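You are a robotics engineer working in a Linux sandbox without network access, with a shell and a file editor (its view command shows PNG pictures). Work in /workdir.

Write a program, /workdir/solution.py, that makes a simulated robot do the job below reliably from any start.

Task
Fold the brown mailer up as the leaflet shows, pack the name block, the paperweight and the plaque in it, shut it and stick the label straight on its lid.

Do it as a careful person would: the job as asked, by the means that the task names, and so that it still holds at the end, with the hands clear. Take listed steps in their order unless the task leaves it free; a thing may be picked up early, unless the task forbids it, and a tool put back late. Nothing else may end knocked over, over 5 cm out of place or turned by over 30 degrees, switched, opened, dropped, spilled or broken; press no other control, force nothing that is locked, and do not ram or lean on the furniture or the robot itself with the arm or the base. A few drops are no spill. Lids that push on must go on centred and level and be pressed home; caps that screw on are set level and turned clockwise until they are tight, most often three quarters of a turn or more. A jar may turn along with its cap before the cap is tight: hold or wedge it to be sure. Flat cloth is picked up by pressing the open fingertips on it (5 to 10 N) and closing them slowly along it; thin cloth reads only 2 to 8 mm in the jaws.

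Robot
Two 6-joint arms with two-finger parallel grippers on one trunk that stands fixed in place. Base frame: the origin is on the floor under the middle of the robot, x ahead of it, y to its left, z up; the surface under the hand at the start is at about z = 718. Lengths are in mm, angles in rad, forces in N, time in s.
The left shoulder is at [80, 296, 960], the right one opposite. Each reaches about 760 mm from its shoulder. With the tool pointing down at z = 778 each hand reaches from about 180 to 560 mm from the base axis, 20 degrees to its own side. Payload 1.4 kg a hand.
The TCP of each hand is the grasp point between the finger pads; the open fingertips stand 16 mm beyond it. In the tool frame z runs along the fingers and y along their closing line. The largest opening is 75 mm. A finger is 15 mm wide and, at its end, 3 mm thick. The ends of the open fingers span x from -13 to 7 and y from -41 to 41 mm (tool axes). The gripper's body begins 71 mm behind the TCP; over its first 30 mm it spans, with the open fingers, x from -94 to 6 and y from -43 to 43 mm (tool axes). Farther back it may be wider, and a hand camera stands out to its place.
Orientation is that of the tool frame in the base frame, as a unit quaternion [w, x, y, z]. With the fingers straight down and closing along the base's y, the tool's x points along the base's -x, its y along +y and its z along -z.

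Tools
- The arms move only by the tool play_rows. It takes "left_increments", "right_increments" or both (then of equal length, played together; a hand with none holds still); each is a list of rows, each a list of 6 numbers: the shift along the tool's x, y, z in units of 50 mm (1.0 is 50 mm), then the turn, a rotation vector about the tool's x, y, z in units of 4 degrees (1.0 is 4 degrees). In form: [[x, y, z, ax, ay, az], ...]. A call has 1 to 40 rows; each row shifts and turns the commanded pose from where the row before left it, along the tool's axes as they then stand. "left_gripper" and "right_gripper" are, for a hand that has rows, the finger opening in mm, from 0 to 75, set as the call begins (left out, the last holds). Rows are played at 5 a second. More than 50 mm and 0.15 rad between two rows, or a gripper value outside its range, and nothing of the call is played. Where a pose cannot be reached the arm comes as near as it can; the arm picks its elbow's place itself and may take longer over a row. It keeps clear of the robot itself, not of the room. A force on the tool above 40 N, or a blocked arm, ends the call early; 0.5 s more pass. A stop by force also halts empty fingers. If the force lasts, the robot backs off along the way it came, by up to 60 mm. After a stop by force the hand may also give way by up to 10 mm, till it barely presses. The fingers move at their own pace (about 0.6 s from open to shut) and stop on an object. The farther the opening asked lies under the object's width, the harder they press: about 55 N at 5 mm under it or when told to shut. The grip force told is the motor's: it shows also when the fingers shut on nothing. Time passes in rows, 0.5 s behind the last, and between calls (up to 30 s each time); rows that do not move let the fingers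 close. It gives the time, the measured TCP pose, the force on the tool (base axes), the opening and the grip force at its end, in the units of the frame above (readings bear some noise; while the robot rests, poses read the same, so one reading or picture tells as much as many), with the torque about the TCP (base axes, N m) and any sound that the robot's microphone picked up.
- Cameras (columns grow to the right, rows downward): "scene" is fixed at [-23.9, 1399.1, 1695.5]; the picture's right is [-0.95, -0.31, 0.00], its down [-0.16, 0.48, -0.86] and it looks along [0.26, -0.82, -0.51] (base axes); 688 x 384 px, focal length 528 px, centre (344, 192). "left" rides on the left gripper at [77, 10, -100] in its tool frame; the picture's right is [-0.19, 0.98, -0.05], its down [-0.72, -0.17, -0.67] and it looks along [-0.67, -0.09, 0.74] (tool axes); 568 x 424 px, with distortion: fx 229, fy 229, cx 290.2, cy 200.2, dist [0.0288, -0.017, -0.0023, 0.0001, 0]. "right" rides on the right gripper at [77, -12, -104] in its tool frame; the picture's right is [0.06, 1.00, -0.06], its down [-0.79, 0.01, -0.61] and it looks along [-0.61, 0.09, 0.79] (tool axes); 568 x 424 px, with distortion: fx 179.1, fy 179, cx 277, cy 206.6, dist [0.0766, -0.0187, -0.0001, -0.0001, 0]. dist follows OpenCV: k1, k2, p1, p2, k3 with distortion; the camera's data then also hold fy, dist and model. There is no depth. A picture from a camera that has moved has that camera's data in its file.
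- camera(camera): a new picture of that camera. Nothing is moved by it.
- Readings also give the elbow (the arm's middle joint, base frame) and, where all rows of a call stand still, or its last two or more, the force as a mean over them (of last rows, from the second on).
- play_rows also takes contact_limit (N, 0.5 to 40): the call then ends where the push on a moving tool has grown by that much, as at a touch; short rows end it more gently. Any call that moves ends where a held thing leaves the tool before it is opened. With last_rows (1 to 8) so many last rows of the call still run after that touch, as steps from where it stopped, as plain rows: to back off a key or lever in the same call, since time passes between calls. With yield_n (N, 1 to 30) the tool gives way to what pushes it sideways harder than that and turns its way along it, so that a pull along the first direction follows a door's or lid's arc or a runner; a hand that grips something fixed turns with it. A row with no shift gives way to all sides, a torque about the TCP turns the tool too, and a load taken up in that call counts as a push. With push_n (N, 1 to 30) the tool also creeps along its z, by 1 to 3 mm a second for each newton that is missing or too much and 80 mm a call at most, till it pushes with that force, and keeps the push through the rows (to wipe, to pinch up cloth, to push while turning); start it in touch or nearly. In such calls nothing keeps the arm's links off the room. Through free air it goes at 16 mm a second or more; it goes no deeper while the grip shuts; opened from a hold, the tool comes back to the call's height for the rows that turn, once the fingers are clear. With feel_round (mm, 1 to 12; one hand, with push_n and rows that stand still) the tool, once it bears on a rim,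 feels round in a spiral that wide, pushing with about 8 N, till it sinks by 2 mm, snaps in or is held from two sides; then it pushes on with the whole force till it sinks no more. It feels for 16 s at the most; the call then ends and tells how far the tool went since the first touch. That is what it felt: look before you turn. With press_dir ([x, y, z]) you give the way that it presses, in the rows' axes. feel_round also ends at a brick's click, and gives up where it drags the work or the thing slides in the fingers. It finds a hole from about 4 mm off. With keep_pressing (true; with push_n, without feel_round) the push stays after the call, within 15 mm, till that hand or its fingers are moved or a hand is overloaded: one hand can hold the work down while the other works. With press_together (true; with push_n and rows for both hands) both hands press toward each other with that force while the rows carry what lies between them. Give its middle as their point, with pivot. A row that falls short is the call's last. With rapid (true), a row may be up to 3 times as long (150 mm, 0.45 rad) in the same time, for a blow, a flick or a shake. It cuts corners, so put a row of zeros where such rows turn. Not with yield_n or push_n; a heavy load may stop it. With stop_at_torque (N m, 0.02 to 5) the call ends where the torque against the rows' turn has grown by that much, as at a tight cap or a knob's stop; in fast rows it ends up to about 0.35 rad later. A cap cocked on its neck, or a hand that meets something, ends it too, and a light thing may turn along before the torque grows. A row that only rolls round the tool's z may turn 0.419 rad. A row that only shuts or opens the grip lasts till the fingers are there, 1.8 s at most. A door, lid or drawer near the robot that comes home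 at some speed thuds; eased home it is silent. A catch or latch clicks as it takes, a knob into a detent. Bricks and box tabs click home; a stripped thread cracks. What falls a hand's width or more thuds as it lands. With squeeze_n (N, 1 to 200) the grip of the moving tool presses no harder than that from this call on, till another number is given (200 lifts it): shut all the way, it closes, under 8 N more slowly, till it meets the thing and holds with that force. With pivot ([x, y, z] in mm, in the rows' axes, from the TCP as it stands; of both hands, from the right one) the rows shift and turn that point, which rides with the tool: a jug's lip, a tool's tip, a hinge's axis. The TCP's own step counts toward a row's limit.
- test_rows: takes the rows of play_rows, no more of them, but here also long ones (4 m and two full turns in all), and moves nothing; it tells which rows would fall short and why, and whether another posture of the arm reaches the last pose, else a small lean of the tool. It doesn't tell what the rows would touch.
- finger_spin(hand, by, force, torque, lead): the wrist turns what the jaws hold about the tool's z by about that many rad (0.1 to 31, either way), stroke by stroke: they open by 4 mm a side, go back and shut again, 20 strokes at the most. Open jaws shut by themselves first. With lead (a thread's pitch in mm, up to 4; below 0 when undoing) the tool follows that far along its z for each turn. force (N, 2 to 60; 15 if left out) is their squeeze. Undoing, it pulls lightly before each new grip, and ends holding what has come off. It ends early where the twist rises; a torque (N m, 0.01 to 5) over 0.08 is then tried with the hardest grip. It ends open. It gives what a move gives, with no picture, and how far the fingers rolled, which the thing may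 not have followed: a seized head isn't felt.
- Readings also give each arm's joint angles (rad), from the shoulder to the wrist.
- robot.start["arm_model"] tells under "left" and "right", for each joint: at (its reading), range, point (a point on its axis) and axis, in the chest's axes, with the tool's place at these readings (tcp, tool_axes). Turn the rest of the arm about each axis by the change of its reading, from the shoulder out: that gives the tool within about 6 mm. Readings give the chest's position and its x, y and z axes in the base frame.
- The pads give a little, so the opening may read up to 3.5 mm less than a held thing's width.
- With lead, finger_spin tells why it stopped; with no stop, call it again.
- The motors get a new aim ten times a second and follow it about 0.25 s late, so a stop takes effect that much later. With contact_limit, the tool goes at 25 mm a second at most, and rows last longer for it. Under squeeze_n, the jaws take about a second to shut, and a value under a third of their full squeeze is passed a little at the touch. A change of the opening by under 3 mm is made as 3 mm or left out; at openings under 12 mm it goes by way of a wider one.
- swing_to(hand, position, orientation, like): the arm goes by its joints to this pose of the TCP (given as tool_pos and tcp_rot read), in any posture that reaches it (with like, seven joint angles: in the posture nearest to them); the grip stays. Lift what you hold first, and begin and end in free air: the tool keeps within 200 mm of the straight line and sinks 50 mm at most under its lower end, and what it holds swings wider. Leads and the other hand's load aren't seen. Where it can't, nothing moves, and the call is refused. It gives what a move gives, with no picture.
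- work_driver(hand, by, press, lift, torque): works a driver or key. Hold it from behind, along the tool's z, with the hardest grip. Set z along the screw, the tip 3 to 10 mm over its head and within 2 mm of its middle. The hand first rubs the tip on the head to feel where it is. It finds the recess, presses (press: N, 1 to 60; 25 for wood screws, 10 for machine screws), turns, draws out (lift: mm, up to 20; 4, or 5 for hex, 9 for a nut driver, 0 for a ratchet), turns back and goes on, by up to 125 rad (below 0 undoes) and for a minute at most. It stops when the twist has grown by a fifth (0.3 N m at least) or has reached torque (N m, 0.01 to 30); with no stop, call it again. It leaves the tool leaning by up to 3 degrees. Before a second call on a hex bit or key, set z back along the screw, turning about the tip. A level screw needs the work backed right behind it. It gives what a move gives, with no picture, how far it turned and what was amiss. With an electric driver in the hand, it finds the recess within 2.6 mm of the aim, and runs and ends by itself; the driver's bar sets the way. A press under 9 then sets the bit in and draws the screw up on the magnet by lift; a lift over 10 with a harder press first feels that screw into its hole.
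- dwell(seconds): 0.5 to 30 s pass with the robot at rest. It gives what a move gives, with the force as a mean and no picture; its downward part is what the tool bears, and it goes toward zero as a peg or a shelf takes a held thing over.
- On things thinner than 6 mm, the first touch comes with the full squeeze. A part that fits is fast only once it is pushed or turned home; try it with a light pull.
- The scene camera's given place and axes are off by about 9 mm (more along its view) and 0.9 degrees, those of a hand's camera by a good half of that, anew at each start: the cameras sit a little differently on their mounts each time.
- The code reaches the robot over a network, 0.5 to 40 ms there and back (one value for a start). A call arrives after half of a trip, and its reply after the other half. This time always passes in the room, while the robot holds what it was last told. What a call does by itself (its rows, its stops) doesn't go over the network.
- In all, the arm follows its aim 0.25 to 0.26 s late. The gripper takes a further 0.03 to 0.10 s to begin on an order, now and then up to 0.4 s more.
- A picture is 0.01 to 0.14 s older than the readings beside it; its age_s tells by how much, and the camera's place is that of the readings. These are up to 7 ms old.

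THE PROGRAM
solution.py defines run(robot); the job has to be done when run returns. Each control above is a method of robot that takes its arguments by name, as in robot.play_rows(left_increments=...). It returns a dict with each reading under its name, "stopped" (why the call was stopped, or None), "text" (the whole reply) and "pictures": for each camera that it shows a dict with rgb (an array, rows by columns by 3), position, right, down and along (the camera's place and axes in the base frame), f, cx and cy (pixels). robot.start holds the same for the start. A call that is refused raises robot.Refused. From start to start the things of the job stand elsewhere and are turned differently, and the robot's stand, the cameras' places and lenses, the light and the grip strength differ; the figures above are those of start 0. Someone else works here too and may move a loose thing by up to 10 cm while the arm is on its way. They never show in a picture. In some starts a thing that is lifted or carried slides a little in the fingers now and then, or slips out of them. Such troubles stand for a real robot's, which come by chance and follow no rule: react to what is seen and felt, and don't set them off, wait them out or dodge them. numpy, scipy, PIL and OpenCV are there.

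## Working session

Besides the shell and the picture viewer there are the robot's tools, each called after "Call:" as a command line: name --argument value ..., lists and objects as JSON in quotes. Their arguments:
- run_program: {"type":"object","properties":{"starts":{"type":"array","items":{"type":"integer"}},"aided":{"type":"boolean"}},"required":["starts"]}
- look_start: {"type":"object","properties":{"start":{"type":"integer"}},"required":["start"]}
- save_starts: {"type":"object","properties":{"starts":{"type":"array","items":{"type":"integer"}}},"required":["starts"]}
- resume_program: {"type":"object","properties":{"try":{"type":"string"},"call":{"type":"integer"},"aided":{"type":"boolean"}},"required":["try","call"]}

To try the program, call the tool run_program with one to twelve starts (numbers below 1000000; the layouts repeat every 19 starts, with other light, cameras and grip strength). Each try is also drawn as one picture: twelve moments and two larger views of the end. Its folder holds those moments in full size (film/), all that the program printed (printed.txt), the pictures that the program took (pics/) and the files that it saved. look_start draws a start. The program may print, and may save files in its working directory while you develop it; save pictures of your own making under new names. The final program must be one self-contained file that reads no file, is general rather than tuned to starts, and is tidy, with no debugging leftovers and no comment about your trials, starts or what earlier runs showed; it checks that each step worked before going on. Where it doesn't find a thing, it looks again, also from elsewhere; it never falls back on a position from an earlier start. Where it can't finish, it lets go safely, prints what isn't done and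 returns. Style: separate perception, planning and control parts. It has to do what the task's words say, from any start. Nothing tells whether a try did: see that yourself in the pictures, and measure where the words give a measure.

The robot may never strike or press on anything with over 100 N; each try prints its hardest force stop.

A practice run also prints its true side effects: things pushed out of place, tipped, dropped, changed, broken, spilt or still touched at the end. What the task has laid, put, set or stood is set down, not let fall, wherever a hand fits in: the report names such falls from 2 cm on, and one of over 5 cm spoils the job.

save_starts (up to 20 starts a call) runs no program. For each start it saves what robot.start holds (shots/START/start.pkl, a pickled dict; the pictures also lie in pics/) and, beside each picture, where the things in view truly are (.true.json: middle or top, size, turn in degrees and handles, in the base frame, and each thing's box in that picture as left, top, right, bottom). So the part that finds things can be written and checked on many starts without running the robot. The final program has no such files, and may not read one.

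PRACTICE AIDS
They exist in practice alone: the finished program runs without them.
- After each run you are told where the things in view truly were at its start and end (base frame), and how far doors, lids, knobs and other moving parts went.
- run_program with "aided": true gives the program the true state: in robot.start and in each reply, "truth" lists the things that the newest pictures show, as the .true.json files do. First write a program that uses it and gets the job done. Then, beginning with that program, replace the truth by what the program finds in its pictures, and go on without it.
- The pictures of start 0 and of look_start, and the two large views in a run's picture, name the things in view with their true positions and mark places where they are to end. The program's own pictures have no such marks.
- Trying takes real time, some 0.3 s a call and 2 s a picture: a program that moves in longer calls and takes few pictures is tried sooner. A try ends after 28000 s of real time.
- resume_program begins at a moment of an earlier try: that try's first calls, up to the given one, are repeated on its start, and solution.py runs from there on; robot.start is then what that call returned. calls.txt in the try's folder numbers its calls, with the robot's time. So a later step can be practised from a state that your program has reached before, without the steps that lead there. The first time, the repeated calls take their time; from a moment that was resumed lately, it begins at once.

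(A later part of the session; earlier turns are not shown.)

View /workdir/v/a.png

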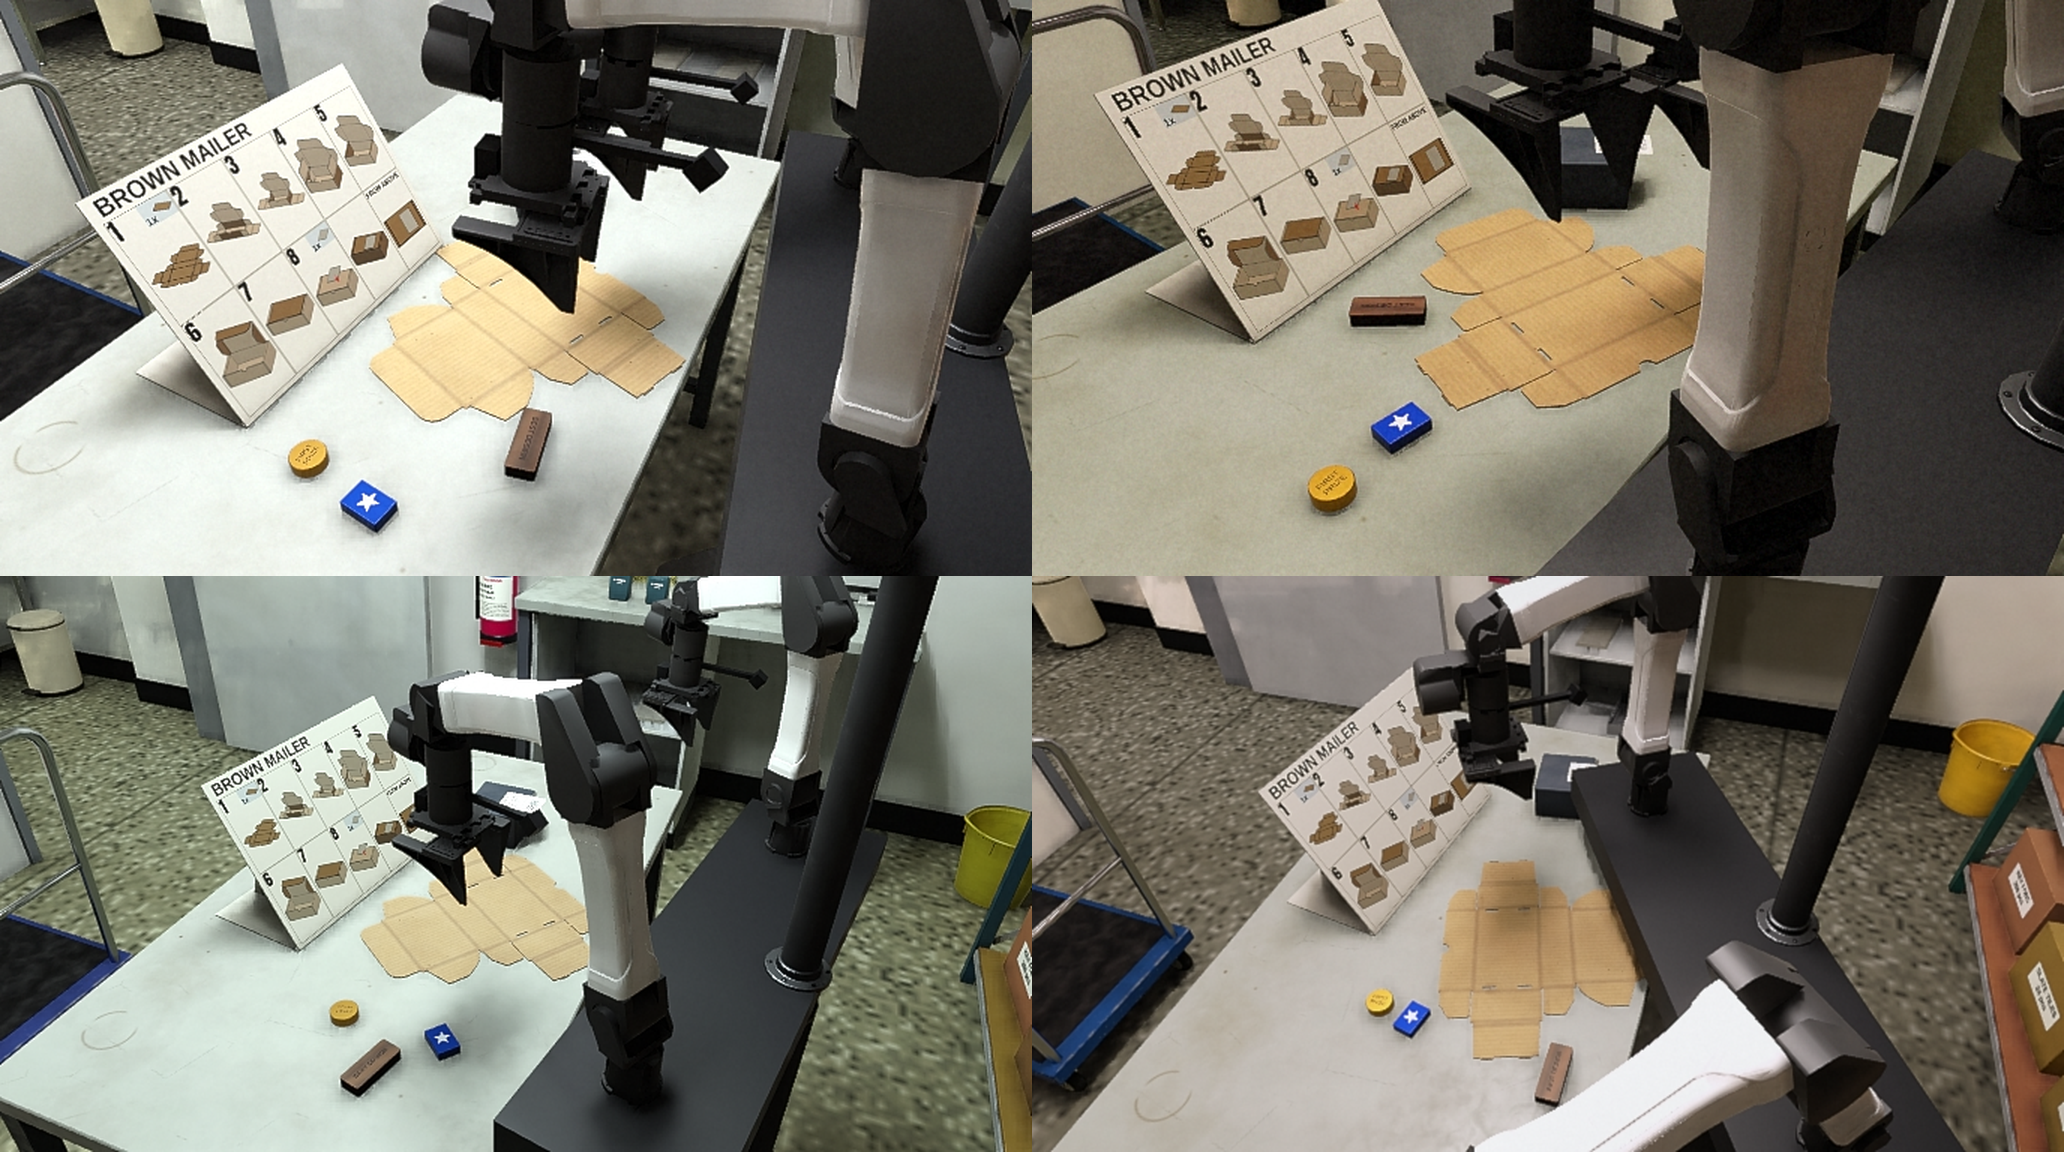

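```bash
cd /workdir; cat > solution.py <<'E'
import numpy as np, os, time, sys
from scipy.spatial.transform import Rotation as Rot
def pose(r,h):
    T=np.eye(4); q=r[h+'_tcp_rot']; T[:3,:3]=Rot.from_quat([q[1],q[2],q[3],q[0]]).as_matrix(); T[:3,3]=r[h+'_tool_pos']; return T
def run(robot):
    print(os.getcwd(), os.listdir('.'))
    print([k for k in dir(robot) if not k.startswith('_')])
    print(robot.start.get('truth'))
    t=time.time()
    r=robot.play_rows(left_increments=[[0,0,0.5,0,0,0]]*2)
    print(time.time()-t,r['text'],list(r), list(r['pictures']))
    for i in range(3):
        t=time.time()
        r=robot.play_rows(left_increments=[[0,0,0,0,0,0]]*2)
        print(time.time()-t,r['left_tool_pos'],r['left_tcp_rot'],r['clock'],r['left_ft_force'])
    for i in range(6):
        r=robot.play_rows(left_increments=[[0.02,0,0,0,0,0]])
        print(r['left_tool_pos'],r['left_tcp_rot'],r['clock'],r['left_ft_force'])
    for i in range(6):
        r=robot.play_rows(left_increments=[[-0.02,0,0,0,0,0]])
        print(r['left_tool_pos'],r['left_tcp_rot'],r['clock'],r['left_ft_force'])
    for i in range(3):
        r=robot.play_rows(left_increments=[[-0.5,0,0,0,0,0]]*2)
        print(r['left_tool_pos'],r['left_tcp_rot'],r['clock'],r['left_ft_force'])
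    for i in range(3):
        r=robot.play_rows(left_increments=[[0.5,0,0,0,0,0]]*2)
        print(r['left_tool_pos'],r['left_tcp_rot'],r['clock'],r['left_ft_force'])
    t=time.time()
    r=robot.camera(camera='left'); print(time.time()-t,r['text'],list(r))
    r=robot.test_rows(left_increments=[[-10,0,0,0,0,0]]); print(r)
    r=robot.dwell(seconds=1); print(r)
E
```

```text
(no output)
```

Call:
run_program --starts '[0]' --aided true

```text
start 0: the program ran to its end; ended at 19 s after 25 calls; force stops 0; side effects: none; picture: runs/002_start0/film.png
truly, at the start (base frame, mm): brown mailer middle [348.0, 55.0, 719.0], turned -104.0 degrees; name block middle [280.0, 279.0, 727.0], turned -32.0 degrees; brown mailer inside top [352.0, 54.0, 721.0], turned -104.0 degrees; paperweight middle [506.0, 215.0, 726.0], turned 172.0 degrees; plaque middle [595.0, 267.0, 726.0], turned -151.0 degrees; label middle [557.0, -175.0, 793.0], turned -118.0 degrees; brown mailer left front ear middle [298.0, 179.0, 719.0], turned to -0.0 degrees (shut 90.0, open 0.0); brown mailer left inner wall middle [392.0, 226.0, 719.0], turned to 0.0 degrees (shut 90.0, open 0.0); brown mailer left wall top middle [385.0, 197.0, 719.0], turned to 0.0 degrees (shut 90.0, open 0.0); brown mailer left outer wall middle [377.0, 167.0, 719.0], turned to -0.0 degrees (shut 90.0, open 0.0); brown mailer right front ear middle [244.0, -30.0, 719.0], turned to -0.0 degrees (shut 90.0, open 0.0); brown mailer right outer wall middle [319.0, -58.0, 719.0], turned to -0.0 degrees (shut 90.0, open 0.0); brown mailer right wall top middle [312.0, -88.0, 719.0], turned to 0.0 degrees (shut 90.0, open 0.0); brown mailer right inner wall middle [304.0, -117.0, 719.0], turned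 to 0.0 degrees (shut 90.0, open 0.0); brown mailer front wall middle [270.0, 75.0, 719.0], turned to 0.0 degrees (shut 90.0, open 0.0); brown mailer right back ear middle [398.0, -70.0, 719.0], turned to 0.0 degrees (shut 90.0, open 0.0)
truly, at the end (base frame, mm): brown mailer middle [348.0, 55.0, 719.0], turned -104.0 degrees; name block middle [280.0, 279.0, 727.0], turned -32.0 degrees; brown mailer inside top [352.0, 54.0, 721.0], turned -104.0 degrees; paperweight middle [506.0, 215.0, 726.0], turned 172.0 degrees; plaque middle [595.0, 267.0, 726.0], turned -151.0 degrees; label middle [557.0, -175.0, 793.0], turned -118.0 degrees; brown mailer left front ear middle [298.0, 179.0, 719.0], turned to -0.0 degrees (shut 90.0, open 0.0); brown mailer left inner wall middle [392.0, 226.0, 719.0], turned to 0.0 degrees (shut 90.0, open 0.0); brown mailer left wall top middle [385.0, 197.0, 719.0], turned to 0.0 degrees (shut 90.0, open 0.0); brown mailer left outer wall middle [377.0, 167.0, 719.0], turned to -0.0 degrees (shut 90.0, open 0.0); brown mailer right front ear middle [244.0, -30.0, 719.0], turned to -0.0 degrees (shut 90.0, open 0.0); brown mailer front wall middle [270.0, 75.0, 719.0], turned to 0.0 degrees (shut 90.0, open 0.0); brown mailer left back ear middle [452.0, 140.0, 719.0], turned to 0.0 degrees (shut 90.0, open 0.0); brown mailer right outer wall middle [319.0, -58.0, 719.0], turned to -0.0 degrees (shut 90.0, open 0.0); brown mailer right wall top middle [312.0, -88.0, 719.0], turned to 0.0 degrees (shut 90.0, open 0.0); brown mailer right inner wall middle [304.0, -117.0, 719.0], turned to 0.0 degrees (shut 90.0, open 0.0)
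truly, parts that move: brown mailer left front ear turns from 90 (shut) to 0 (open) degrees: -0 at the start, -0 to -0 on the way, -0 at the end; brown mailer left inner wall turns from 90 (shut) to 0 (open) degrees: 0 at the start, 0 to 0 on the way, 0 at the end; brown mailer left wall top turns from 90 (shut) to 0 (open) degrees: 0 at the start, 0 to 0 on the way, 0 at the end; brown mailer left outer wall turns from 90 (shut) to 0 (open) degrees: -0 at the start, -0 to -0 on the way, -0 at the end; brown mailer right front ear turns from 90 (shut) to 0 (open) degrees: -0 at the start, -0 to -0 on the way, -0 at the end; brown mailer right outer wall turns from 90 (shut) to 0 (open) degrees: -0 at the start, -0 to -0 on the way, -0 at the end; brown mailer right wall top turns from 90 (shut) to 0 (open) degrees: 0 at the start, 0 to 0 on the way, 0 at the end; brown mailer right inner wall turns from 90 (shut) to 0 (open) degrees: 0 at the start, 0 to 0 on the way, 0 at the end
rweight', 'centre': [506.0, 215.0, 726.0], 'size': [42.0, 42.0, 16.0], 'yaw': 172.0, 'tilt': 0, 'foot_top_z': [718.0, 734.0]}, {'name': 'plaque', 'centre': [595.0, 267.0, 726.0], 'size': [50.0, 34.0, 16.0], 'yaw': -151.0, 'tilt': 0, 'foot_top_z': [718.0, 734.0]}, {'name': 'label', 'centre': [557.0, -175.0, 793.0], 'size': [60.0, 80.0, 0.0], 'yaw': -118.0, 'tilt': 0, 'foot_top_z': [792.0, 794.0]}, {'name': 'brown mailer left front ear', 'centre': [298.0, 179.0, 719.0], 'handles': [[306.0, 196.0, 719.0]], 'moves': 'turns', 'axis': [0.97, -0.25, 0.0], 'pivot': [290.0, 157.0, 719.0], 'now': -0.0, 'shut_open': [90.0, 0.0]}, {'name': 'brown mailer left inner wall', 'centre': [392.0, 226.0, 719.0], 'handles': [[397.0, 245.0, 719.0]], 'moves': 'turns', 'axis': [0.97, -0.25, 0.0], 'pivot': [385.0, 200.0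, 719.0], 'now': 0.0, 'shut_open': [90.0, 0.0]}, {'name': 'brown mailer left wall top', 'centre': [385.0, 197.0, 719.0], 'moves': 'turns', 'axis': [0.97, -0.25, 0.0], 'pivot': [384.0, 193.0, 719.0], 'now': 0.0, 'shut_open': [90.0, 0.0]}, {'name': 'brown mailer left outer wall', 'centre': [377.0, 167.0, 719.0], 'moves': 'turns', 'axis': [0.97, -0.25, 0.0], 'pivot': [370.0, 140.0, 719.0], 'now': -0.0, 'shut_open': [90.0, 0.0]}, {'name': 'brown mailer right front ear', 'centre': [244.0, -30.0, 719.0], 'handles': [[243.0, -49.0, 719.0]], 'moves': 'turns', 'axis': [-0.97, 0.25, 0.0], 'pivot': [248.0, -7.0, 719.0], 'now': -0.0, 'shut_open': [90.0, 0.0]}, {'name': 'brown mailer front wall', 'centre': [270.0, 75.0, 719.0], 'moves': 'turns', 'axis': [0.25, 0.97, 0.0], 'pivot': [296.0, 68.0, 719.0], 'now': 0.0, 'shut_open': [90.0, 0.0]}, {'name': 'brown mailer left back ear', 'centre': [452.0, 140.0, 719.0], 'handles': [[453.0, 158.0, 719.0]], 'moves': 'turns', 'axis': [0.97, -0.25, 0.0], 'pivot': [448.0, 117.0, 719.0], 'now': 0.0, 'shut_open': [90.0, 0.0]}, {'name': 'brown mailer right outer wall', 'centre': [319.0, -58.0, 719.0], 'moves': 'turns', 'axis': [-0.97, 0.25, 0.0], 'pivot': [326.0, -31.0, 719.0], 'now': -0.0, 'shut_open': [90.0, 0.0]}, {'name': 'brown mailer right wall top', 'centre': [312.0, -88.0, 719.0], 'moves': 'turns', 'axis': [-0.97, 0.25, 0.0], 'pivot': [312.0, -84.0, 719.0], 'now': 0.0, 'shut_open': [90.0, 0.0]}, {'name': 'brown mailer right inner wall', 'centre': [304.0, -117.0, 719.0], 'handles': [[299.0, -136.0, 719.0]], 'moves': 'turns', 'axis': [-0.97, 0.25, 0.0], 'pivot': [311.0, -91.0, 719.0], 'now': 0.0, 'shut_open': [90.0, 0.0]}], 'pictures': {}}
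```

```bash
cd /workdir; ls -R runs | head -60; cut -c1-900 runs/002_start0/printed.txt; head -5 runs/002_start0/calls.txt
```

```text
runs:
002_start0

runs/002_start0:
calls.txt
film
film.png
pics
printed.txt
solution.py

runs/002_start0/film:
00_0s.png
01_0s.png
02_5s.png
03_5s.png
04_5s.png
05_10s.png
06_10s.png
07_16s.png
08_16s.png
09_16s.png
10_19s.png
11_19s.png

runs/002_start0/pics:
000_left.json
000_left.png
000_right.json
000_right.png
000_scene.json
000_scene.png
026_left.json
026_left.png
/workdir/runs/002_start0 ['.link', 'solution.py', 'printed.txt', 'pics']
['Refused', 'start']
[{'name': 'brown mailer', 'centre': [348.0, 55.0, 719.0], 'size': [176.0, 107.0, 3.0], 'yaw': -104.0, 'tilt': 0, 'foot_top_z': [718.0, 721.0]}, {'name': 'name block', 'centre': [280.0, 279.0, 727.0], 'size': [86.0, 34.0, 18.0], 'yaw': -32.0, 'tilt': 0, 'foot_top_z': [718.0, 736.0]}, {'name': 'brown mailer inside', 'top': [352.0, 54.0, 721.0], 'size': [132.0, 80.0], 'yaw': -104.0}, {'name': 'paperweight', 'centre': [506.0, 215.0, 726.0], 'size': [42.0, 42.0, 16.0], 'yaw': 172.0, 'tilt': 0, 'foot_top_z': [718.0, 734.0]}, {'name': 'plaque', 'centre': [595.0, 267.0, 726.0], 'size': [50.0, 34.0, 16.0], 'yaw': -151.0, 'tilt': 0, 'foot_top_z': [718.0, 734.0]}, {'name': 'label', 'centre': [557.0, -175.0, 793.0], 'size': [60.0, 80.0, 0.0], 'yaw': -118.0, 'tilt': 0, 'foot_top_z': [792.0, 794.0]}, {'name': 'brown mailer left front ear', 'centre': [298.0, 179.0, 719.0], 'handles': [[306.0, 196.0, 71
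0.659447431564331 clock: 0.9
left_tool_pos: [309.4, 244.7, 885.4]
left_tcp_rot: [-0.002, 0.001, 1.0, -0.003]
left_ft_force: [-0.4, 0.2, 1.7]
left_ft_torque: [0.0, 0.03, 0.03]
left_finger_gap: 74.9
left_gripper_force: 0.1
left_joint angles: [0.183, 0.173, 0.0, 2.023, 0.949, 1.566, 0.182]
left_elbow: [124.0, 287.9, 1220.1]
right_tool_pos: [268.5, -49.8, 958.1]
right_tcp_rot: [-0.001, -0.003, 1.0, 0.003]
right_ft_force: [-0.3, 0.6, -1.5]
right_ft_torque: [0.0, -0.02, 0.0]
right_finger_gap: 74.9
right_gripper_force: 0.1
right_joint angles: [0.78, 0.319, 0.0, 1.541, 1.278, 1.566, 0.775]
right_elbow: [132.9, -228.1, 1211.1]
left joints allow a turn about the tool's z of: [2.269, -1.92]
chest position: [-0.1, -0.2, 960.1]
chest axes: [[1.0, 0.0, 0.0], [0.0, 1.0, 0.0], [0.0, 0.0, 1.0]] ['stopped', 'text', 'clock', 'left_tool_pos', 'left_tcp_rot', 'left_ft_force', 'left_ft_torque', 'left_finger_gap', 'left_gripper_force', 'left_joint angles', 'left_elbow', 'right_tool_pos', 'right_tcp_rot', 'right_ft_force', 'right_ft_torque', 'right_finger_gap', 'right_gripper_force', 'right_joint angles', 'right_elbow', "left joints allow a turn about the tool's z of", 'chest position', 'chest axes', 'truth', 'pictures'] []
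0.5790672302246094 [309.3, 244.9, 885.0] [-0.003, 0.001, 1.0, -0.002] 1.9 [-1.6, 0.7, 0.2]
0.5698797702789307 [309.3, 244.9, 885.0] [-0.003, 0.001, 1.0, -0.002] 2.8 [-1.6, 0.0, -0.1]
0.5657076835632324 [309.3, 244.9, 885.0] [-0.003, 0.001, 1.0, -0.002] 3.7 [-1.4, 0.4, 0.1]
[308.5, 244.8, 884.1] [-0.004, 0.001, 1.0, -0.002] 4.4 [1.3, 0.5, 1.0]
[306.8, 244.6, 883.3] [-0.004, 0.002, 1.0, -0.002] 5.1 [2.6, -0.1, 0.0]
[306.6, 244.3, 883.8] [-0.003, 0.003, 1.0, -0.002] 5.8 [2.1, 0.0, 0.1]
[304.6, 244.4, 883.8] [-0.004, 0.003, 1.0, -0.002] 6.5 [3.1, 0.2, -1.0]
[302.7, 244.5, 883.7] [-0.004, 0.003, 1.0, -0.002] 7.3 [3.3, -0.5, -0.1]
[301.9, 244.1, 883.7] [-0.004, 0.004, 1.0, -0.002] 8.0 [3.1, 0.1, 0.4]
[302.3, 244.4, 883.7] [-0.004, 0.004, 1.0, -0.002] 8.7 [-1.2, 1.1, -1.3]
[302.8, 244.4, 883.6] [-0.004, 0.003, 1.0, -0.002] 9.4 [-1.8, 0.6, -1.2]
[304.5, 244.0, 884.3] [-0.003, 0.004, 1.0, -0.002] 10.1 [-2.7, 0.4, -0.5]
[304.8, 244.7, 883.5] [-0.003, 0.003, 1.0, -0.002] 10.8 [-3.5, 0.4, -0.1]
[307.3, 244.5, 884.1] [-0.002, 0.003, 1.0, -0.003] 11.6 [-2.4, 0.1, -0.9]
[309.0, 243.9, 884.1] [-0.001, 0.003, 1.0, -0.003] 12.3 [-2.6, 0.2, -0.1]
[358.6, 242.6, 882.3] [0.001, 0.001, 1.0, -0.003] 13.2 [-2.9, 0.2, -0.3]
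[410.5, 243.5, 883.4] [0.001, 0.0, 1.0, -0.003] 14.1 [-4.0, 0.7, -0.4]
[460.6, 243.7, 884.7] [0.001, 0.0, 1.0, -0.003] 15.0 [-4.4, 0.1, 0.0]
[408.7, 242.4, 881.9] [-0.003, 0.005, 1.0, -0.002] 15.9 [4.8, -0.3, -0.4]
[361.0, 244.2, 881.6] [-0.003, 0.005, 1.0, -0.002] 16.9 [3.3, 0.0, -0.3]
[309.2, 244.9, 883.0] [-0.003, 0.005, 1.0, -0.002] 17.8 [2.7, 0.2, 0.8]
0.5431945323944092 taken ['stopped', 'text', 'taken', 'truth', 'pictures']
{'stopped': None, 'text': 'left hand would fall short: row 1 (row 1: joint 4 at its end (1 is at the shoulder); short by 289.0 mm and 0.0 rad; no clear posture reaches the last pose from here)', 'left hand would fall short': 'row 1 (row 1: joint 4 at its end (1 is at the shoulder); short by 289.0 mm and 0.0 rad; no clear posture reaches the last pose from here)', 'truth': [{'name': 'brown mailer', 'centre': [348.0, 55.0, 719.0], 'size': [176.0, 107.0, 3.0], 'yaw': -104.0, 'tilt': 0, 'foot_top_z': [718.0, 721.0]}, {'name': 'name block', 'centre': [280.0, 279.0, 727.0], 'size': [86.0, 34.0, 18.0], 'yaw': -32.0, 'tilt': 0, 'foot_top_z': [718.0, 736.0]}, {'name': 'brown mailer inside', 'top': [352.0, 54.0, 721.0], 'size': [132.0, 80.0], 'yaw': -104.0}, {'name': 'paperweight', 'centre': [506.0, 215.0, 726.0], 'size': [42.0, 42.0, 16.0], 'yaw': 172.0, 'tilt': 0, 'foot_top_z': [718.0, 734.0]}, 
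{'stopped': None, 'text': 'clock: 19.3\nleft_tool_pos: [308.9, 244.9, 882.9]\nleft_tcp_rot: [-0.004, 0.005, 1.0, -0.002]\nleft_ft_force: [2.2, -0.8, 0.6]\nleft_mean force: [2.94, -0.17, -0.02]\nleft_ft_torque: [-0.01, 0.01, -0.02]\nleft_finger_gap: 74.9\nleft_gripper_force: 0.0\nleft_joint angles: [0.185, 0.18, 0.0, 2.025, 0.944, 1.566, 0.175]\nleft_elbow: [126.0, 288.0, 1220.1]\nright_tool_pos: [268.4, -49.8, 958.1]\nright_tcp_rot: [-0.001, -0.003, 1.0, 0.003]\nright_ft_force: [0.1, -0.3, 0.6]\nright_mean force: [0.05, 0.1, 0.11]\nright_ft_torque: [0.02, -0.01, 0.01]\nright_finger_gap: 74.9\nright_gripper_force: 0.0\nright_joint angles: [0.78, 0.319, 0.0, 1.541, 1.278, 1.566, 0.775]\nright_elbow: [132.9, -228.1, 1211.1]\nchest position: [-0.1, -0.2, 960.1]\nchest axes: [[1.0, 0.0, 0.0], [0.0, 1.0, 0.0], [0.0, 0.0, 1.0]]', 'clock': 19.3, 'left_tool_pos': [308.9, 244.9, 882.9], 'left_tcp_
1 0.9 s play_rows
2 1.9 s play_rows
3 2.8 s play_rows
4 3.7 s play_rows
5 4.4 s play_rows
```

```bash
cd /workdir; cat > /tmp/a.py <<'E'
import pickle,numpy as np
from scipy.spatial.transform import Rotation as Rot
np.set_printoptions(precision=2,suppress=True,linewidth=200)
def pose(r,h):
    T=np.eye(4); q=r[h+'_tcp_rot']; T[:3,:3]=Rot.from_quat([q[1],q[2],q[3],q[0]]).as_matrix(); T[:3,3]=r[h+'_tool_pos']; return T
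for s in range(19):
    d=pickle.load(open(f'shots/{s}/start.pkl','rb'))
    o=f'{s} '
    for h in ['left','right']:
        p=d['pictures'][h]; T=pose(d,h)
        o+=f"{h} {T[:3,3].round(0)} {(T[:3,:3].T@(p['position']-T[:3,3])).round(0)} {T[:3,:3].T@p['along']} f{p['f']:.0f} {p['rgb'].shape[:2]} {p.get('model')} | "
    p=d['pictures']['scene']
    print(o,np.round(p['position']),p['f'],p['rgb'].shape[:2],p.get('dist'))
d=pickle.load(open(f'shots/0/start.pkl','rb'))
p=d['pictures']['scene']
for u,v in [(222,254),(287,192)]:
    r=np.array(p['along'])+(u-344)/p['f']*np.array(p['right'])+(v-192)/p['f']*np.array(p['down'])
    print(p['position']+r*(718-p['position'][2])/r[2])
E
python3 /tmp/a.py; python3 -c "
from PIL import Image
im=Image.new('RGB',(6*330,4*246))
for s in range(12):
  for j,h in enumerate(['left','right']):
    a=Image.open(f'shots/{s}/pics/000_{h}.png').resize((330,246),Image.LANCZOS)
    k=2*s+j
    im.paste(a,((k%6)*330,(k//6)*246))
im.save('v/a.png')
"
```

```text
0 left [309. 244. 934.] [  78.   10. -100.] [-0.67 -0.09  0.74] f229 (424, 568) radial | right [268. -50. 958.] [  78.  -10. -105.] [-0.61  0.09  0.79] f179 (424, 568) radial |  [ -24. 1399. 1696.] 527.5 (384, 688) None
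1 left [375. 274. 928.] [  88.    3. -105.] [-0.61 -0.1   0.79] f198 (424, 568) radial | right [272. -30. 970.] [  86.   -7. -104.] [-0.58  0.02  0.81] f191 (424, 568) radial |  [    8. -1093.  1511.] 527.5 (384, 688) None
2 left [ 306.  420. 1024.] [  82.    3. -102.] [-0.59 -0.03  0.81] f158 (424, 568) radial | right [272.  26. 938.] [  85.  -12. -105.] [-0.66  0.1   0.75] f180 (424, 568) radial |  [-136. -441. 1870.] 527.5 (384, 688) None
3 left [328. 222. 999.] [  81.    2. -100.] [-0.67 -0.09  0.74] f204 (424, 568) radial | right [327. -70. 946.] [  86.   -3. -103.] [-0.61 -0.    0.79] f166 (424, 568) radial |  [ 198.  710. 1382.] 474.5 (384, 688) None
4 left [304. 360. 940.] [  81.    2. -105.] [-0.56 -0.09  0.82] f208 (424, 568) radial | right [272.   2. 940.] [  87.  -11. -104.] [-0.62  0.04  0.78] f204 (424, 568) radial |  [ 372. -578. 1417.] 517.0 (384, 688) None
5 left [339. 200. 969.] [  88.    3. -106.] [-0.61 -0.02  0.79] f185 (424, 568) radial | right [323. -84. 942.] [  83.   -7. -102.] [-0.55  0.12  0.83] f177 (424, 568) radial |  [ 379. 1345. 1700.] 527.5 (384, 688) None
6 left [370. 143. 933.] [  88.   11. -104.] [-0.61 -0.02  0.79] f221 (424, 568) radial | right [322. -92. 933.] [  84.  -10. -105.] [-0.61 -0.    0.79] f229 (424, 568) radial |  [ 142.  -79. 1822.] 421.4 (384, 688) None
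7 left [ 298.  260. 1005.] [  81.    5. -106.] [-0.63 -0.01  0.77] f188 (424, 568) radial | right [ 298. -398.  964.] [  85.   -3. -104.] [-0.63  0.05  0.77] f182 (424, 568) radial |  [ 234. -551. 1588.] 363.4 (384, 688) None
8 left [294. 266. 940.] [  78.   10. -103.] [-0.62 -0.06  0.78] f197 (424, 568) radial | right [328. -64. 940.] [  81.   -9. -106.] [-0.62  0.12  0.77] f216 (424, 568) radial |  [ 372. -586. 1462.] 463.0 (384, 688) None
9 left [395. 402. 926.] [  81.    5. -103.] [-0.65 -0.04  0.75] f206 (424, 568) radial | right [ 284. -275.  978.] [  84.   -7. -104.] [-0.66  0.1   0.74] f188 (424, 568) radial |  [ 423.  526. 1588.] 444.0 (384, 688) None
10 left [322.  86. 942.] [  82.    6. -106.] [-0.67 -0.04  0.74] f178 (424, 568) radial | right [ 315. -239.  990.] [  81.  -11. -103.] [-0.58  0.06  0.81] f186 (424, 568) radial |  [ 499. 1092. 1997.] 527.5 (384, 688) None
11 left [364. 475. 927.] [  87.    3. -102.] [-0.57 -0.01  0.82] f216 (424, 568) radial | right [ 286. -172.  999.] [  87.   -1. -106.] [-0.62  0.05  0.78] f178 (424, 568) radial |  [   5. -800. 1426.] 426.7 (384, 688) None
12 left [ 296.  262. 1001.] [  86.    7. -106.] [-0.63 -0.08  0.78] f172 (424, 568) radial | right [272.  15. 965.] [  78.   -7. -102.] [-0.66  0.02  0.75] f196 (424, 568) radial |  [ 347.  832. 1547.] 373.4 (384, 688) None
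13 left [326. 426. 965.] [  84.   10. -102.] [-0.63 -0.09  0.77] f202 (424, 568) radial | right [270.  47. 945.] [  87.   -5. -107.] [-0.59  0.03  0.81] f172 (424, 568) radial |  [ 204. -888. 1594.] 527.5 (384, 688) None
14 left [ 283.  176. 1013.] [  78.    7. -101.] [-0.63 -0.09  0.77] f200 (424, 568) radial | right [320. -96. 937.] [  84.   -7. -103.] [-0.57  0.    0.82] f203 (424, 568) radial |  [ -51.  596. 1294.] 527.5 (384, 688) None
15 left [ 296.  154. 1003.] [  84.    9. -105.] [-0.61 -0.04  0.79] f188 (424, 568) radial | right [ 365. -149.  943.] [  83.  -11. -107.] [-0.62  0.08  0.78] f202 (424, 568) radial |  [ 353. -815. 1333.] 527.5 (384, 688) None
16 left [279. 436. 972.] [  85.    8. -100.] [-0.56  0.01  0.83] f182 (424, 568) radial | right [ 376. -243.  929.] [  86.   -9. -102.] [-0.55  0.08  0.83] f202 (424, 568) radial |  [ -210. -1114.  1970.] 527.5 (384, 688) None
17 left [339. 202. 975.] [  86.    3. -102.] [-0.56 -0.07  0.83] f203 (424, 568) radial | right [ 286. -424.  965.] [  86.  -12. -104.] [-0.63  0.02  0.78] f211 (424, 568) radial |  [-151.  900. 1573.] 527.5 (384, 688) None
18 left [379. 279. 927.] [  82.    2. -101.] [-0.63 -0.11  0.77] f203 (424, 568) radial | right [ 266.  -63. 1002.] [  79.   -1. -103.] [-0.62  0.03  0.78] f183 (424, 568) radial |  [  72. -685. 1401.] 527.5 (384, 688) None
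[722.14 291.01 718.  ]
[ 680.38 -111.2   718.  ]
```

View /workdir/v/a.png

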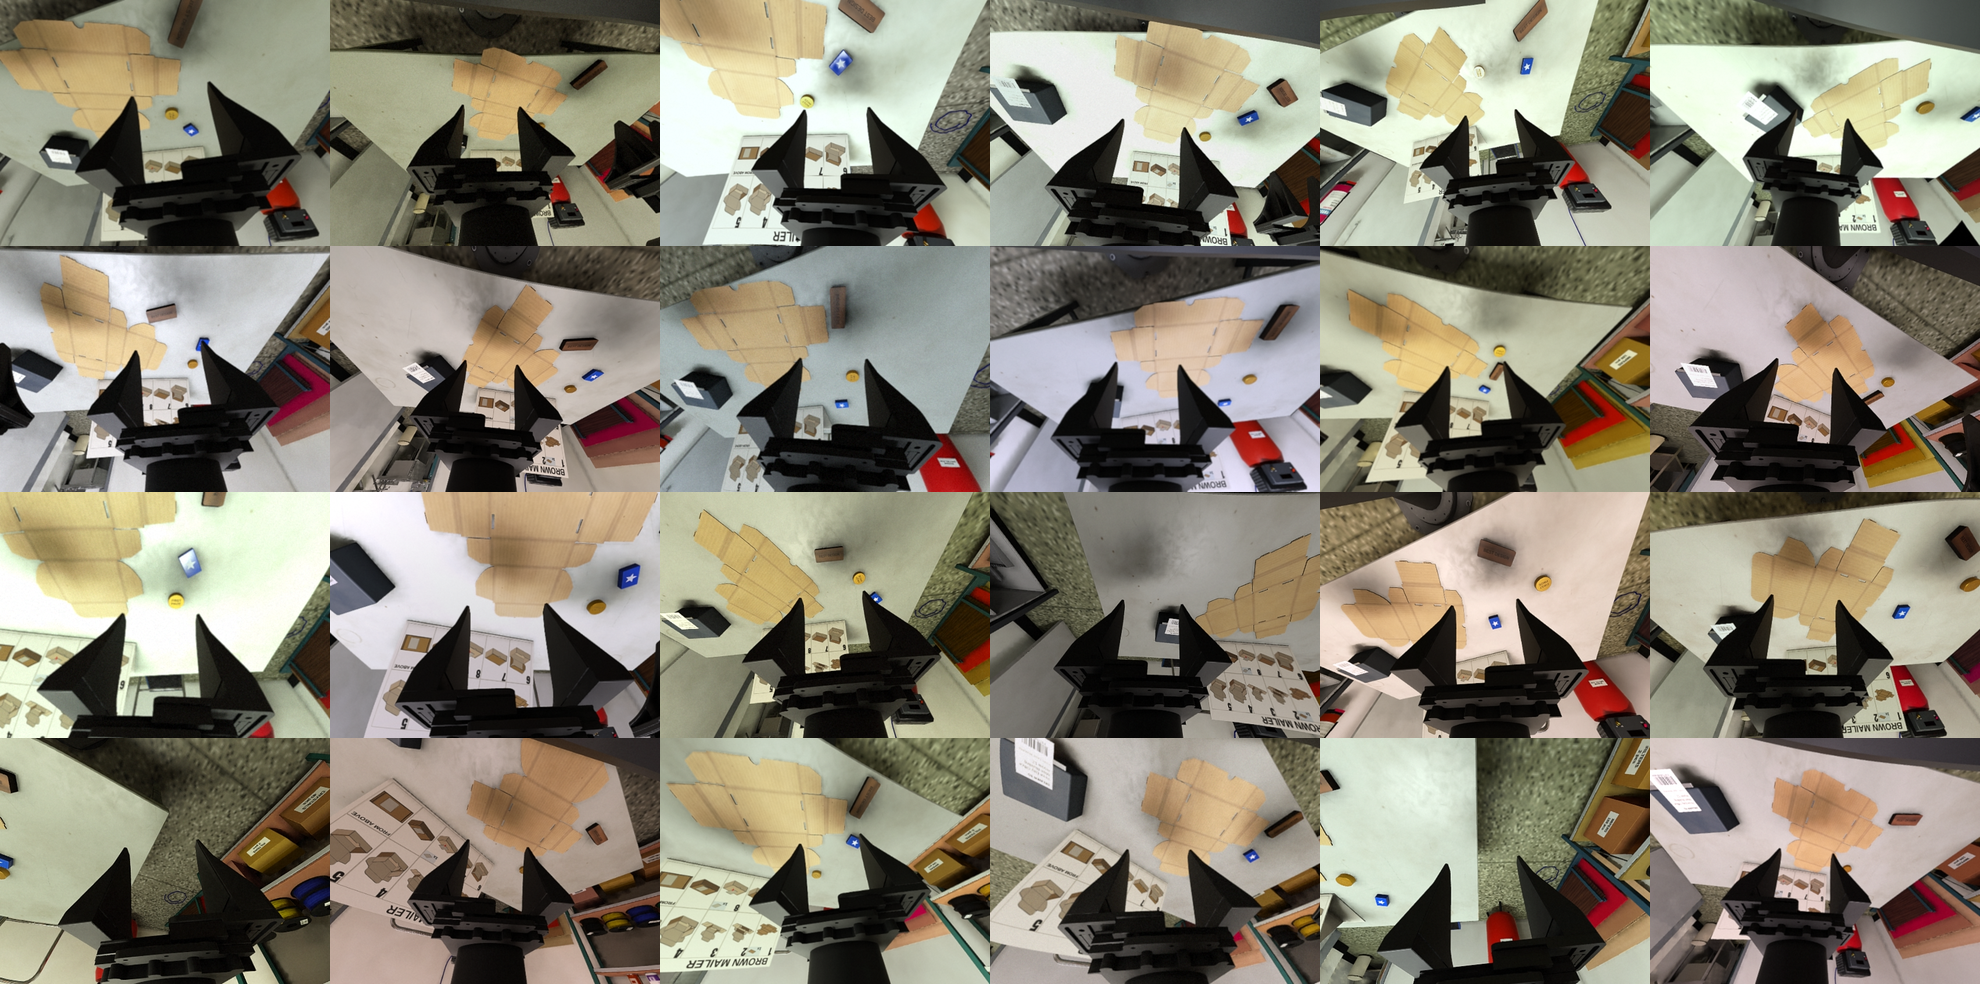

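```bash
mkdir -p /workdir/dev; cd /workdir; cat > dev/base.py <<'E'
import numpy as np, cv2
from scipy.spatial.transform import Rotation as Rot
np.set_printoptions(precision=1,suppress=True,linewidth=200)
HANDS=('left','right')
def unit(v):
    v=np.asarray(v,float); return v/np.linalg.norm(v)
def frame(R=None,p=None):
    T=np.eye(4)
    if R is not None: T[:3,:3]=R
    if p is not None: T[:3,3]=p
    return T
def rot(v): return cv2.Rodrigues(np.asarray(v,float))[0]
def rotvec(R): return Rot.from_matrix(R).as_rotvec()
def inv(T): return frame(T[:3,:3].T,-T[:3,:3].T@T[:3,3])
def apply(T,p): return np.asarray(p,float)@T[:3,:3].T+T[:3,3]
def axes_zx(z,x):
    z=unit(z); x=np.asarray(x,float); x=unit(x-z*(x@z)); return np.column_stack([x,np.cross(z,x),z])
def read_pose(r,h):
    q=r[h+'_tcp_rot']; return frame(Rot.from_quat([q[1],q[2],q[3],q[0]]).as_matrix(),r[h+'_tool_pos'])
def blend(A,B,s):
    return frame(A[:3,:3]@rot(s*rotvec(A[:3,:3].T@B[:3,:3])),A[:3,3]+s*(B[:3,3]-A[:3,3]))
def cam_pose(p): return frame(Rot.from_matrix(np.column_stack([p['right'],p['down'],p['along']])).as_matrix(),p['position'])
J=[0,1,3,4,5,6]
class Kin:
    def __init__(s,start,h):
        m=start['arm_model'][h]; c=np.array(start['chest position'])
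        s.at=np.array(m['at'])[J]; s.rng=np.array(m['range'])[J]; s.pt=np.array(m['point'])[J]+c
        s.ax=np.array([unit(m['axis'][j]) for j in J])
        s.T0=frame(Rot.from_matrix(np.array(m['tool_axes']).T).as_matrix(),m['tcp']+c)
    def chain(s,q):
        R=np.eye(3); t=np.zeros(3); P=[];A=[]
        for i in range(6):
            P.append(R@s.pt[i]+t); A.append(R@s.ax[i])
            R=R@rot(s.ax[i]*(q[i]-s.at[i])); t=P[-1]-R@s.pt[i]
        return frame(R,t)@s.T0,np.array(P),np.array(A)
    def fk(s,q): return s.chain(q)[0]
    def ik(s,T,q=None,n=40):
        q=s.at.copy() if q is None else np.array(q)
        for _ in range(n):
            F,P,A=s.chain(q)
            e=np.r_[T[:3,3]-F[:3,3],200*rotvec(T[:3,:3]@F[:3,:3].T)]
            if e@e<0.01: break
            Jm=np.vstack([np.cross(A,F[:3,3]-P).T,200*A.T])
            d=np.linalg.solve(Jm.T@Jm+100*np.eye(6),Jm.T@e)
            q=np.clip(q+d*min(1,0.5/np.abs(d).max()),s.rng[:,0],s.rng[:,1])
        return q,np.linalg.norm(e)
class Bot:
    def __init__(s,robot):
        s.robot=robot; s.r=robot.start
        s.cmd={h:read_pose(s.r,h) for h in HANDS}
    def pose(s,h): return read_pose(s.r,h)
    def go(s,left=None,right=None,step=25,turn=0.12,lg=None,rg=None,**kw):
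        goals={h:(g if isinstance(g,list) else [g]) for h,g in zip(HANDS,(left,right)) if g is not None}
        n=max(len(g) for g in goals.values())
        path={h:[] for h in goals}; at={h:s.cmd[h] for h in goals}
        for i in range(n):
            to={h:g[min(i,len(g)-1)] for h,g in goals.items()}
            k=1
            for h in goals:
                D=inv(at[h])@to[h]
                k=max(k,int(np.ceil(np.linalg.norm(D[:3,3])/step)),int(np.ceil(np.linalg.norm(rotvec(D[:3,:3]))/turn)))
            for h in goals: path[h]+=[blend(at[h],to[h],(j+1)/k) for j in range(k)]
            at=to
        N=len(next(iter(path.values())))
        for a in range(0,N,40):
            args=dict(kw)
            for h in goals:
                rows=[]
                for T in path[h][a:a+40]:
                    D=inv(s.cmd[h])@T; s.cmd[h]=T
                    rows.append([float(x) for x in np.r_[D[:3,3]/50,np.degrees(rotvec(D[:3,:3]))/4]])
                args[h+'_increments']=rows
            if lg is not None: args['left_gripper']=lg
            if rg is not None: args['right_gripper']=rg
            s.r=s.robot.play_rows(**args)
            if s.r['stopped']:
                print('STOP',s.r['stopped'])
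                for h in goals: s.cmd[h]=s.pose(h)
                break
        return s.r
E
cat > solution.py <<'E'
import sys,pickle; sys.path.insert(0,'/workdir/dev')
from base import *
def run(robot):
    b=Bot(robot)
    log=[]
    def shot(c):
        r=robot.camera(camera=c); log.append((c,b.r,r))
    def rep(h): print(h,b.cmd[h][:3,3],b.pose(h)[:3,3],np.round(b.r[h+'_joint angles'],2).tolist())
    D=axes_zx([0,0,-1],[-1,0,0])
    b.go(right=frame(D,[300,-300,950]),left=frame(axes_zx([.4,0,-1],[-1,0,0]),[480,50,1000]),lg=0);rep('left')
    shot('left')
    R=axes_zx([1,-.1,-.6],[-1,0,-1])
    for z,x in [(1020,670),(920,620)]:
        for y in [230,150,70,0,-60]:
            b.go(left=frame(R,[x+0.1*(y-90),y,z]));rep('left');shot('left')
    b.go(left=frame(R,[520,100,950]))
    b.go(left=frame(D,[400,250,900]))
    for p in [(400,150,850),(400,-50,850),(500,100,850),(500,-40,850),(570,30,830)]:
        b.go(left=frame(D,p));rep('left');shot('left')
    b.go(left=frame(D,[400,250,900]))
    b.go(right=frame(axes_zx([1,-.3,-.7],[-1,0,-1]),[500,-150,900]),rg=75);rep('right');shot('right')
    b.go(right=frame(axes_zx([.3,0,-1],[-1,0,-1]),[590,-180,900]),rg=75);rep('right');shot('right')
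    b.go(right=frame(axes_zx([1,0,-.5],[-1,0,-1]),[470,-170,870]),rg=75);rep('right');shot('right')
    pickle.dump(log,open('log.pkl','wb'))
E
```

```text
(no output)
```

Call:
run_program --starts '[0]' --aided true

```text
start 0: the program ran to its end; ended at 40 s after 41 calls; force stops 0; side effects: none; picture: runs/003_start0/film.png
truly, at the start (base frame, mm): brown mailer middle [348.0, 55.0, 719.0], turned -104.0 degrees; name block middle [280.0, 279.0, 727.0], turned -32.0 degrees; brown mailer inside top [352.0, 54.0, 721.0], turned -104.0 degrees; paperweight middle [506.0, 215.0, 726.0], turned 172.0 degrees; plaque middle [595.0, 267.0, 726.0], turned -151.0 degrees; label middle [557.0, -175.0, 793.0], turned -118.0 degrees; brown mailer left front ear middle [298.0, 179.0, 719.0], turned to -0.0 degrees (shut 90.0, open 0.0); brown mailer left inner wall middle [392.0, 226.0, 719.0], turned to 0.0 degrees (shut 90.0, open 0.0); brown mailer left wall top middle [385.0, 197.0, 719.0], turned to 0.0 degrees (shut 90.0, open 0.0); brown mailer left outer wall middle [377.0, 167.0, 719.0], turned to -0.0 degrees (shut 90.0, open 0.0); brown mailer right front ear middle [244.0, -30.0, 719.0], turned to -0.0 degrees (shut 90.0, open 0.0); brown mailer right outer wall middle [319.0, -58.0, 719.0], turned to -0.0 degrees (shut 90.0, open 0.0); brown mailer right wall top middle [312.0, -88.0, 719.0], turned to 0.0 degrees (shut 90.0, open 0.0); brown mailer right inner wall middle [304.0, -117.0, 719.0], turned to 0.0 degrees (shut 90.0, open 0.0); brown mailer front wall middle [270.0, 75.0, 719.0], turned to 0.0 degrees (shut 90.0, open 0.0); brown mailer right back ear middle [398.0, -70.0, 719.0], turned to 0.0 degrees (shut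 90.0, open 0.0)
truly, at the end (base frame, mm): brown mailer middle [348.0, 55.0, 719.0], turned -104.0 degrees; name block middle [280.0, 279.0, 727.0], turned -32.0 degrees; brown mailer inside top [352.0, 54.0, 721.0], turned -104.0 degrees; paperweight middle [506.0, 215.0, 726.0], turned 172.0 degrees; plaque middle [595.0, 267.0, 726.0], turned -151.0 degrees; label middle [557.0, -175.0, 793.0], turned -118.0 degrees; brown mailer right lid wing middle [480.0, -79.0, 719.0], turned to 0.0 degrees (shut 90.0, open 0.0); label feeder middle [595.0, -195.0, 755.0], turned -118.0 degrees; brown mailer right back ear middle [398.0, -70.0, 719.0], turned to 0.0 degrees (shut 90.0, open 0.0); brown mailer right inner wall middle [304.0, -117.0, 719.0], turned to 0.0 degrees (shut 90.0, open 0.0); brown mailer right wall top middle [312.0, -88.0, 719.0], turned to 0.0 degrees (shut 90.0, open 0.0); brown mailer left inner wall middle [392.0, 226.0, 719.0], turned to 0.0 degrees (shut 90.0, open 0.0); brown mailer right outer wall middle [319.0, -58.0, 719.0], turned to -0.0 degrees (shut 90.0, open 0.0); brown mailer lid middle [503.0, 15.0, 719.0], turned to -0.0 degrees (shut 90.0, open 0.0); brown mailer left wall top middle [385.0, 197.0, 719.0], turned to 0.0 degrees (shut 90.0, open 0.0); brown mailer tuck flap middle [577.0, -4.0, 719.0], turned to -0.0 degrees (shut 90.0, open 0.0)
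truly, parts that move: brown mailer left front ear turns from 90 (shut) to 0 (open) degrees: -0 at the start, -0 to -0 on the way, -0 at the end; brown mailer left inner wall turns from 90 (shut) to 0 (open) degrees: 0 at the start, 0 to 0 on the way, 0 at the end; brown mailer left wall top turns from 90 (shut) to 0 (open) degrees: 0 at the start, 0 to 0 on the way, 0 at the end; brown mailer left outer wall turns from 90 (shut) to 0 (open) degrees: -0 at the start, -0 to -0 on the way, -0 at the end; brown mailer right front ear turns from 90 (shut) to 0 (open) degrees: -0 at the start, -0 to -0 on the way, -0 at the end; brown mailer right outer wall turns from 90 (shut) to 0 (open) degrees: -0 at the start, -0 to -0 on the way, -0 at the end; brown mailer right wall top turns from 90 (shut) to 0 (open) degrees: 0 at the start, 0 to 0 on the way, 0 at the end; brown mailer right inner wall turns from 90 (shut) to 0 (open) degrees: 0 at the start, 0 to 0 on the way, 0 at the end
left [ 480.   50. 1000.] [ 480.1   49.6 1000.2] [0.56, 0.88, 0.0, 0.47, 1.47, 1.77, 0.52]
left [ 684.  230. 1020.] [ 680.7  229.3 1020. ] [0.11, 0.7, 0.0, 1.02, 0.39, 1.59, 0.08]
left [ 676.  150. 1020.] [ 676.6  148.2 1021.2] [0.27, 0.76, 0.0, 0.94, 0.42, 1.71, 0.15]
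left [ 668.   70. 1020.] [ 669.1   71.9 1021.4] [0.41, 0.89, 0.0, 0.7, 0.54, 1.83, 0.23]
left [ 661.    0. 1020.] [ 660.2   20.1 1019.7] [0.5, 1.1, 0.0, 0.3, 0.75, 1.91, 0.28]
left [ 655.  -60. 1020.] [ 659.4   16.2 1020.2] [0.51, 1.11, 0.0, 0.28, 0.75, 1.92, 0.28]
left [634. 230. 920.] [641.3 303.5 918.8] [-0.04, 0.59, 0.0, 1.62, -0.1, 1.46, 0.0]
left [626. 150. 920.] [631.7 224.5 914. ] [0.13, 0.58, 0.0, 1.66, -0.13, 1.59, 0.08]
left [618.  70. 920.] [623.8 142.8 918.5] [0.31, 0.6, 0.0, 1.61, -0.11, 1.74, 0.17]
left [611.   0. 920.] [619.2  73.8 917.5] [0.45, 0.68, 0.0, 1.48, -0.04, 1.86, 0.25]
left [605. -60. 920.] [611.4  15.2 919.9] [0.56, 0.76, 0.0, 1.32, 0.06, 1.96, 0.31]
left [400. 150. 850.] [407.6 226.4 847.1] [0.18, 0.57, 0.0, 1.62, 0.94, 1.57, 0.18]
left [400. -50. 850.] [405.2  25.7 847.5] [0.61, 0.89, 0.0, 1.08, 1.17, 1.57, 0.61]
left [500. 100. 850.] [505.5 174.9 846.6] [0.25, 1.06, 0.0, 0.76, 1.31, 1.57, 0.26]
left [500. -40. 850.] [506.8 122.5 847.4] [0.35, 1.26, 0.0, 0.36, 1.51, 1.57, 0.34]
left [570.  30. 830.] [512.  130.6 845.6] [0.33, 1.29, 0.0, 0.31, 1.53, 1.57, 0.34]
right [ 500. -150.  900.] [ 499.3 -148.2  899.8] [0.52, 0.36, 0.0, 1.97, 0.02, 2.21, 0.33]
right [ 590. -180.  900.] [ 585.8 -178.2  900.7] [0.24, 1.17, 0.0, 0.32, 1.32, 1.67, 0.24]
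right [ 470. -170.  870.] [ 465.8 -167.7  863.9] [0.45, 0.28, 0.0, 2.49, -0.74, 1.99, 0.2]
```

```bash
cd /workdir; cat > mont.py <<'E'
import sys,glob
from PIL import Image,ImageDraw
# mont.py cols scale rot180 files...
c=int(sys.argv[1]);sc=float(sys.argv[2]);ro=int(sys.argv[3]);fs=sys.argv[4:]
ims=[Image.open(f).convert('RGB') for f in fs]
w=int(max(i.width for i in ims)*sc);h=int(max(i.height for i in ims)*sc)
o=Image.new('RGB',(c*w,-(-len(ims)//c)*h))
for k,(i,f) in enumerate(zip(ims,fs)):
    if ro and 'scene' not in f: i=i.rotate(180)
    i=i.resize((int(i.width*sc),int(i.height*sc)),Image.LANCZOS)
    ImageDraw.Draw(i).text((2,2),f.split('/')[-1][:-4],fill=(255,0,0))
    o.paste(i,((k%c)*w,(k//c)*h))
o.save('/workdir/v/a.png')
E
python3 mont.py 3 1 1 $(ls runs/003_start0/pics/*.png | sed -n '5,7p;11,14p;21,22p')
```

```text
(no output)
```

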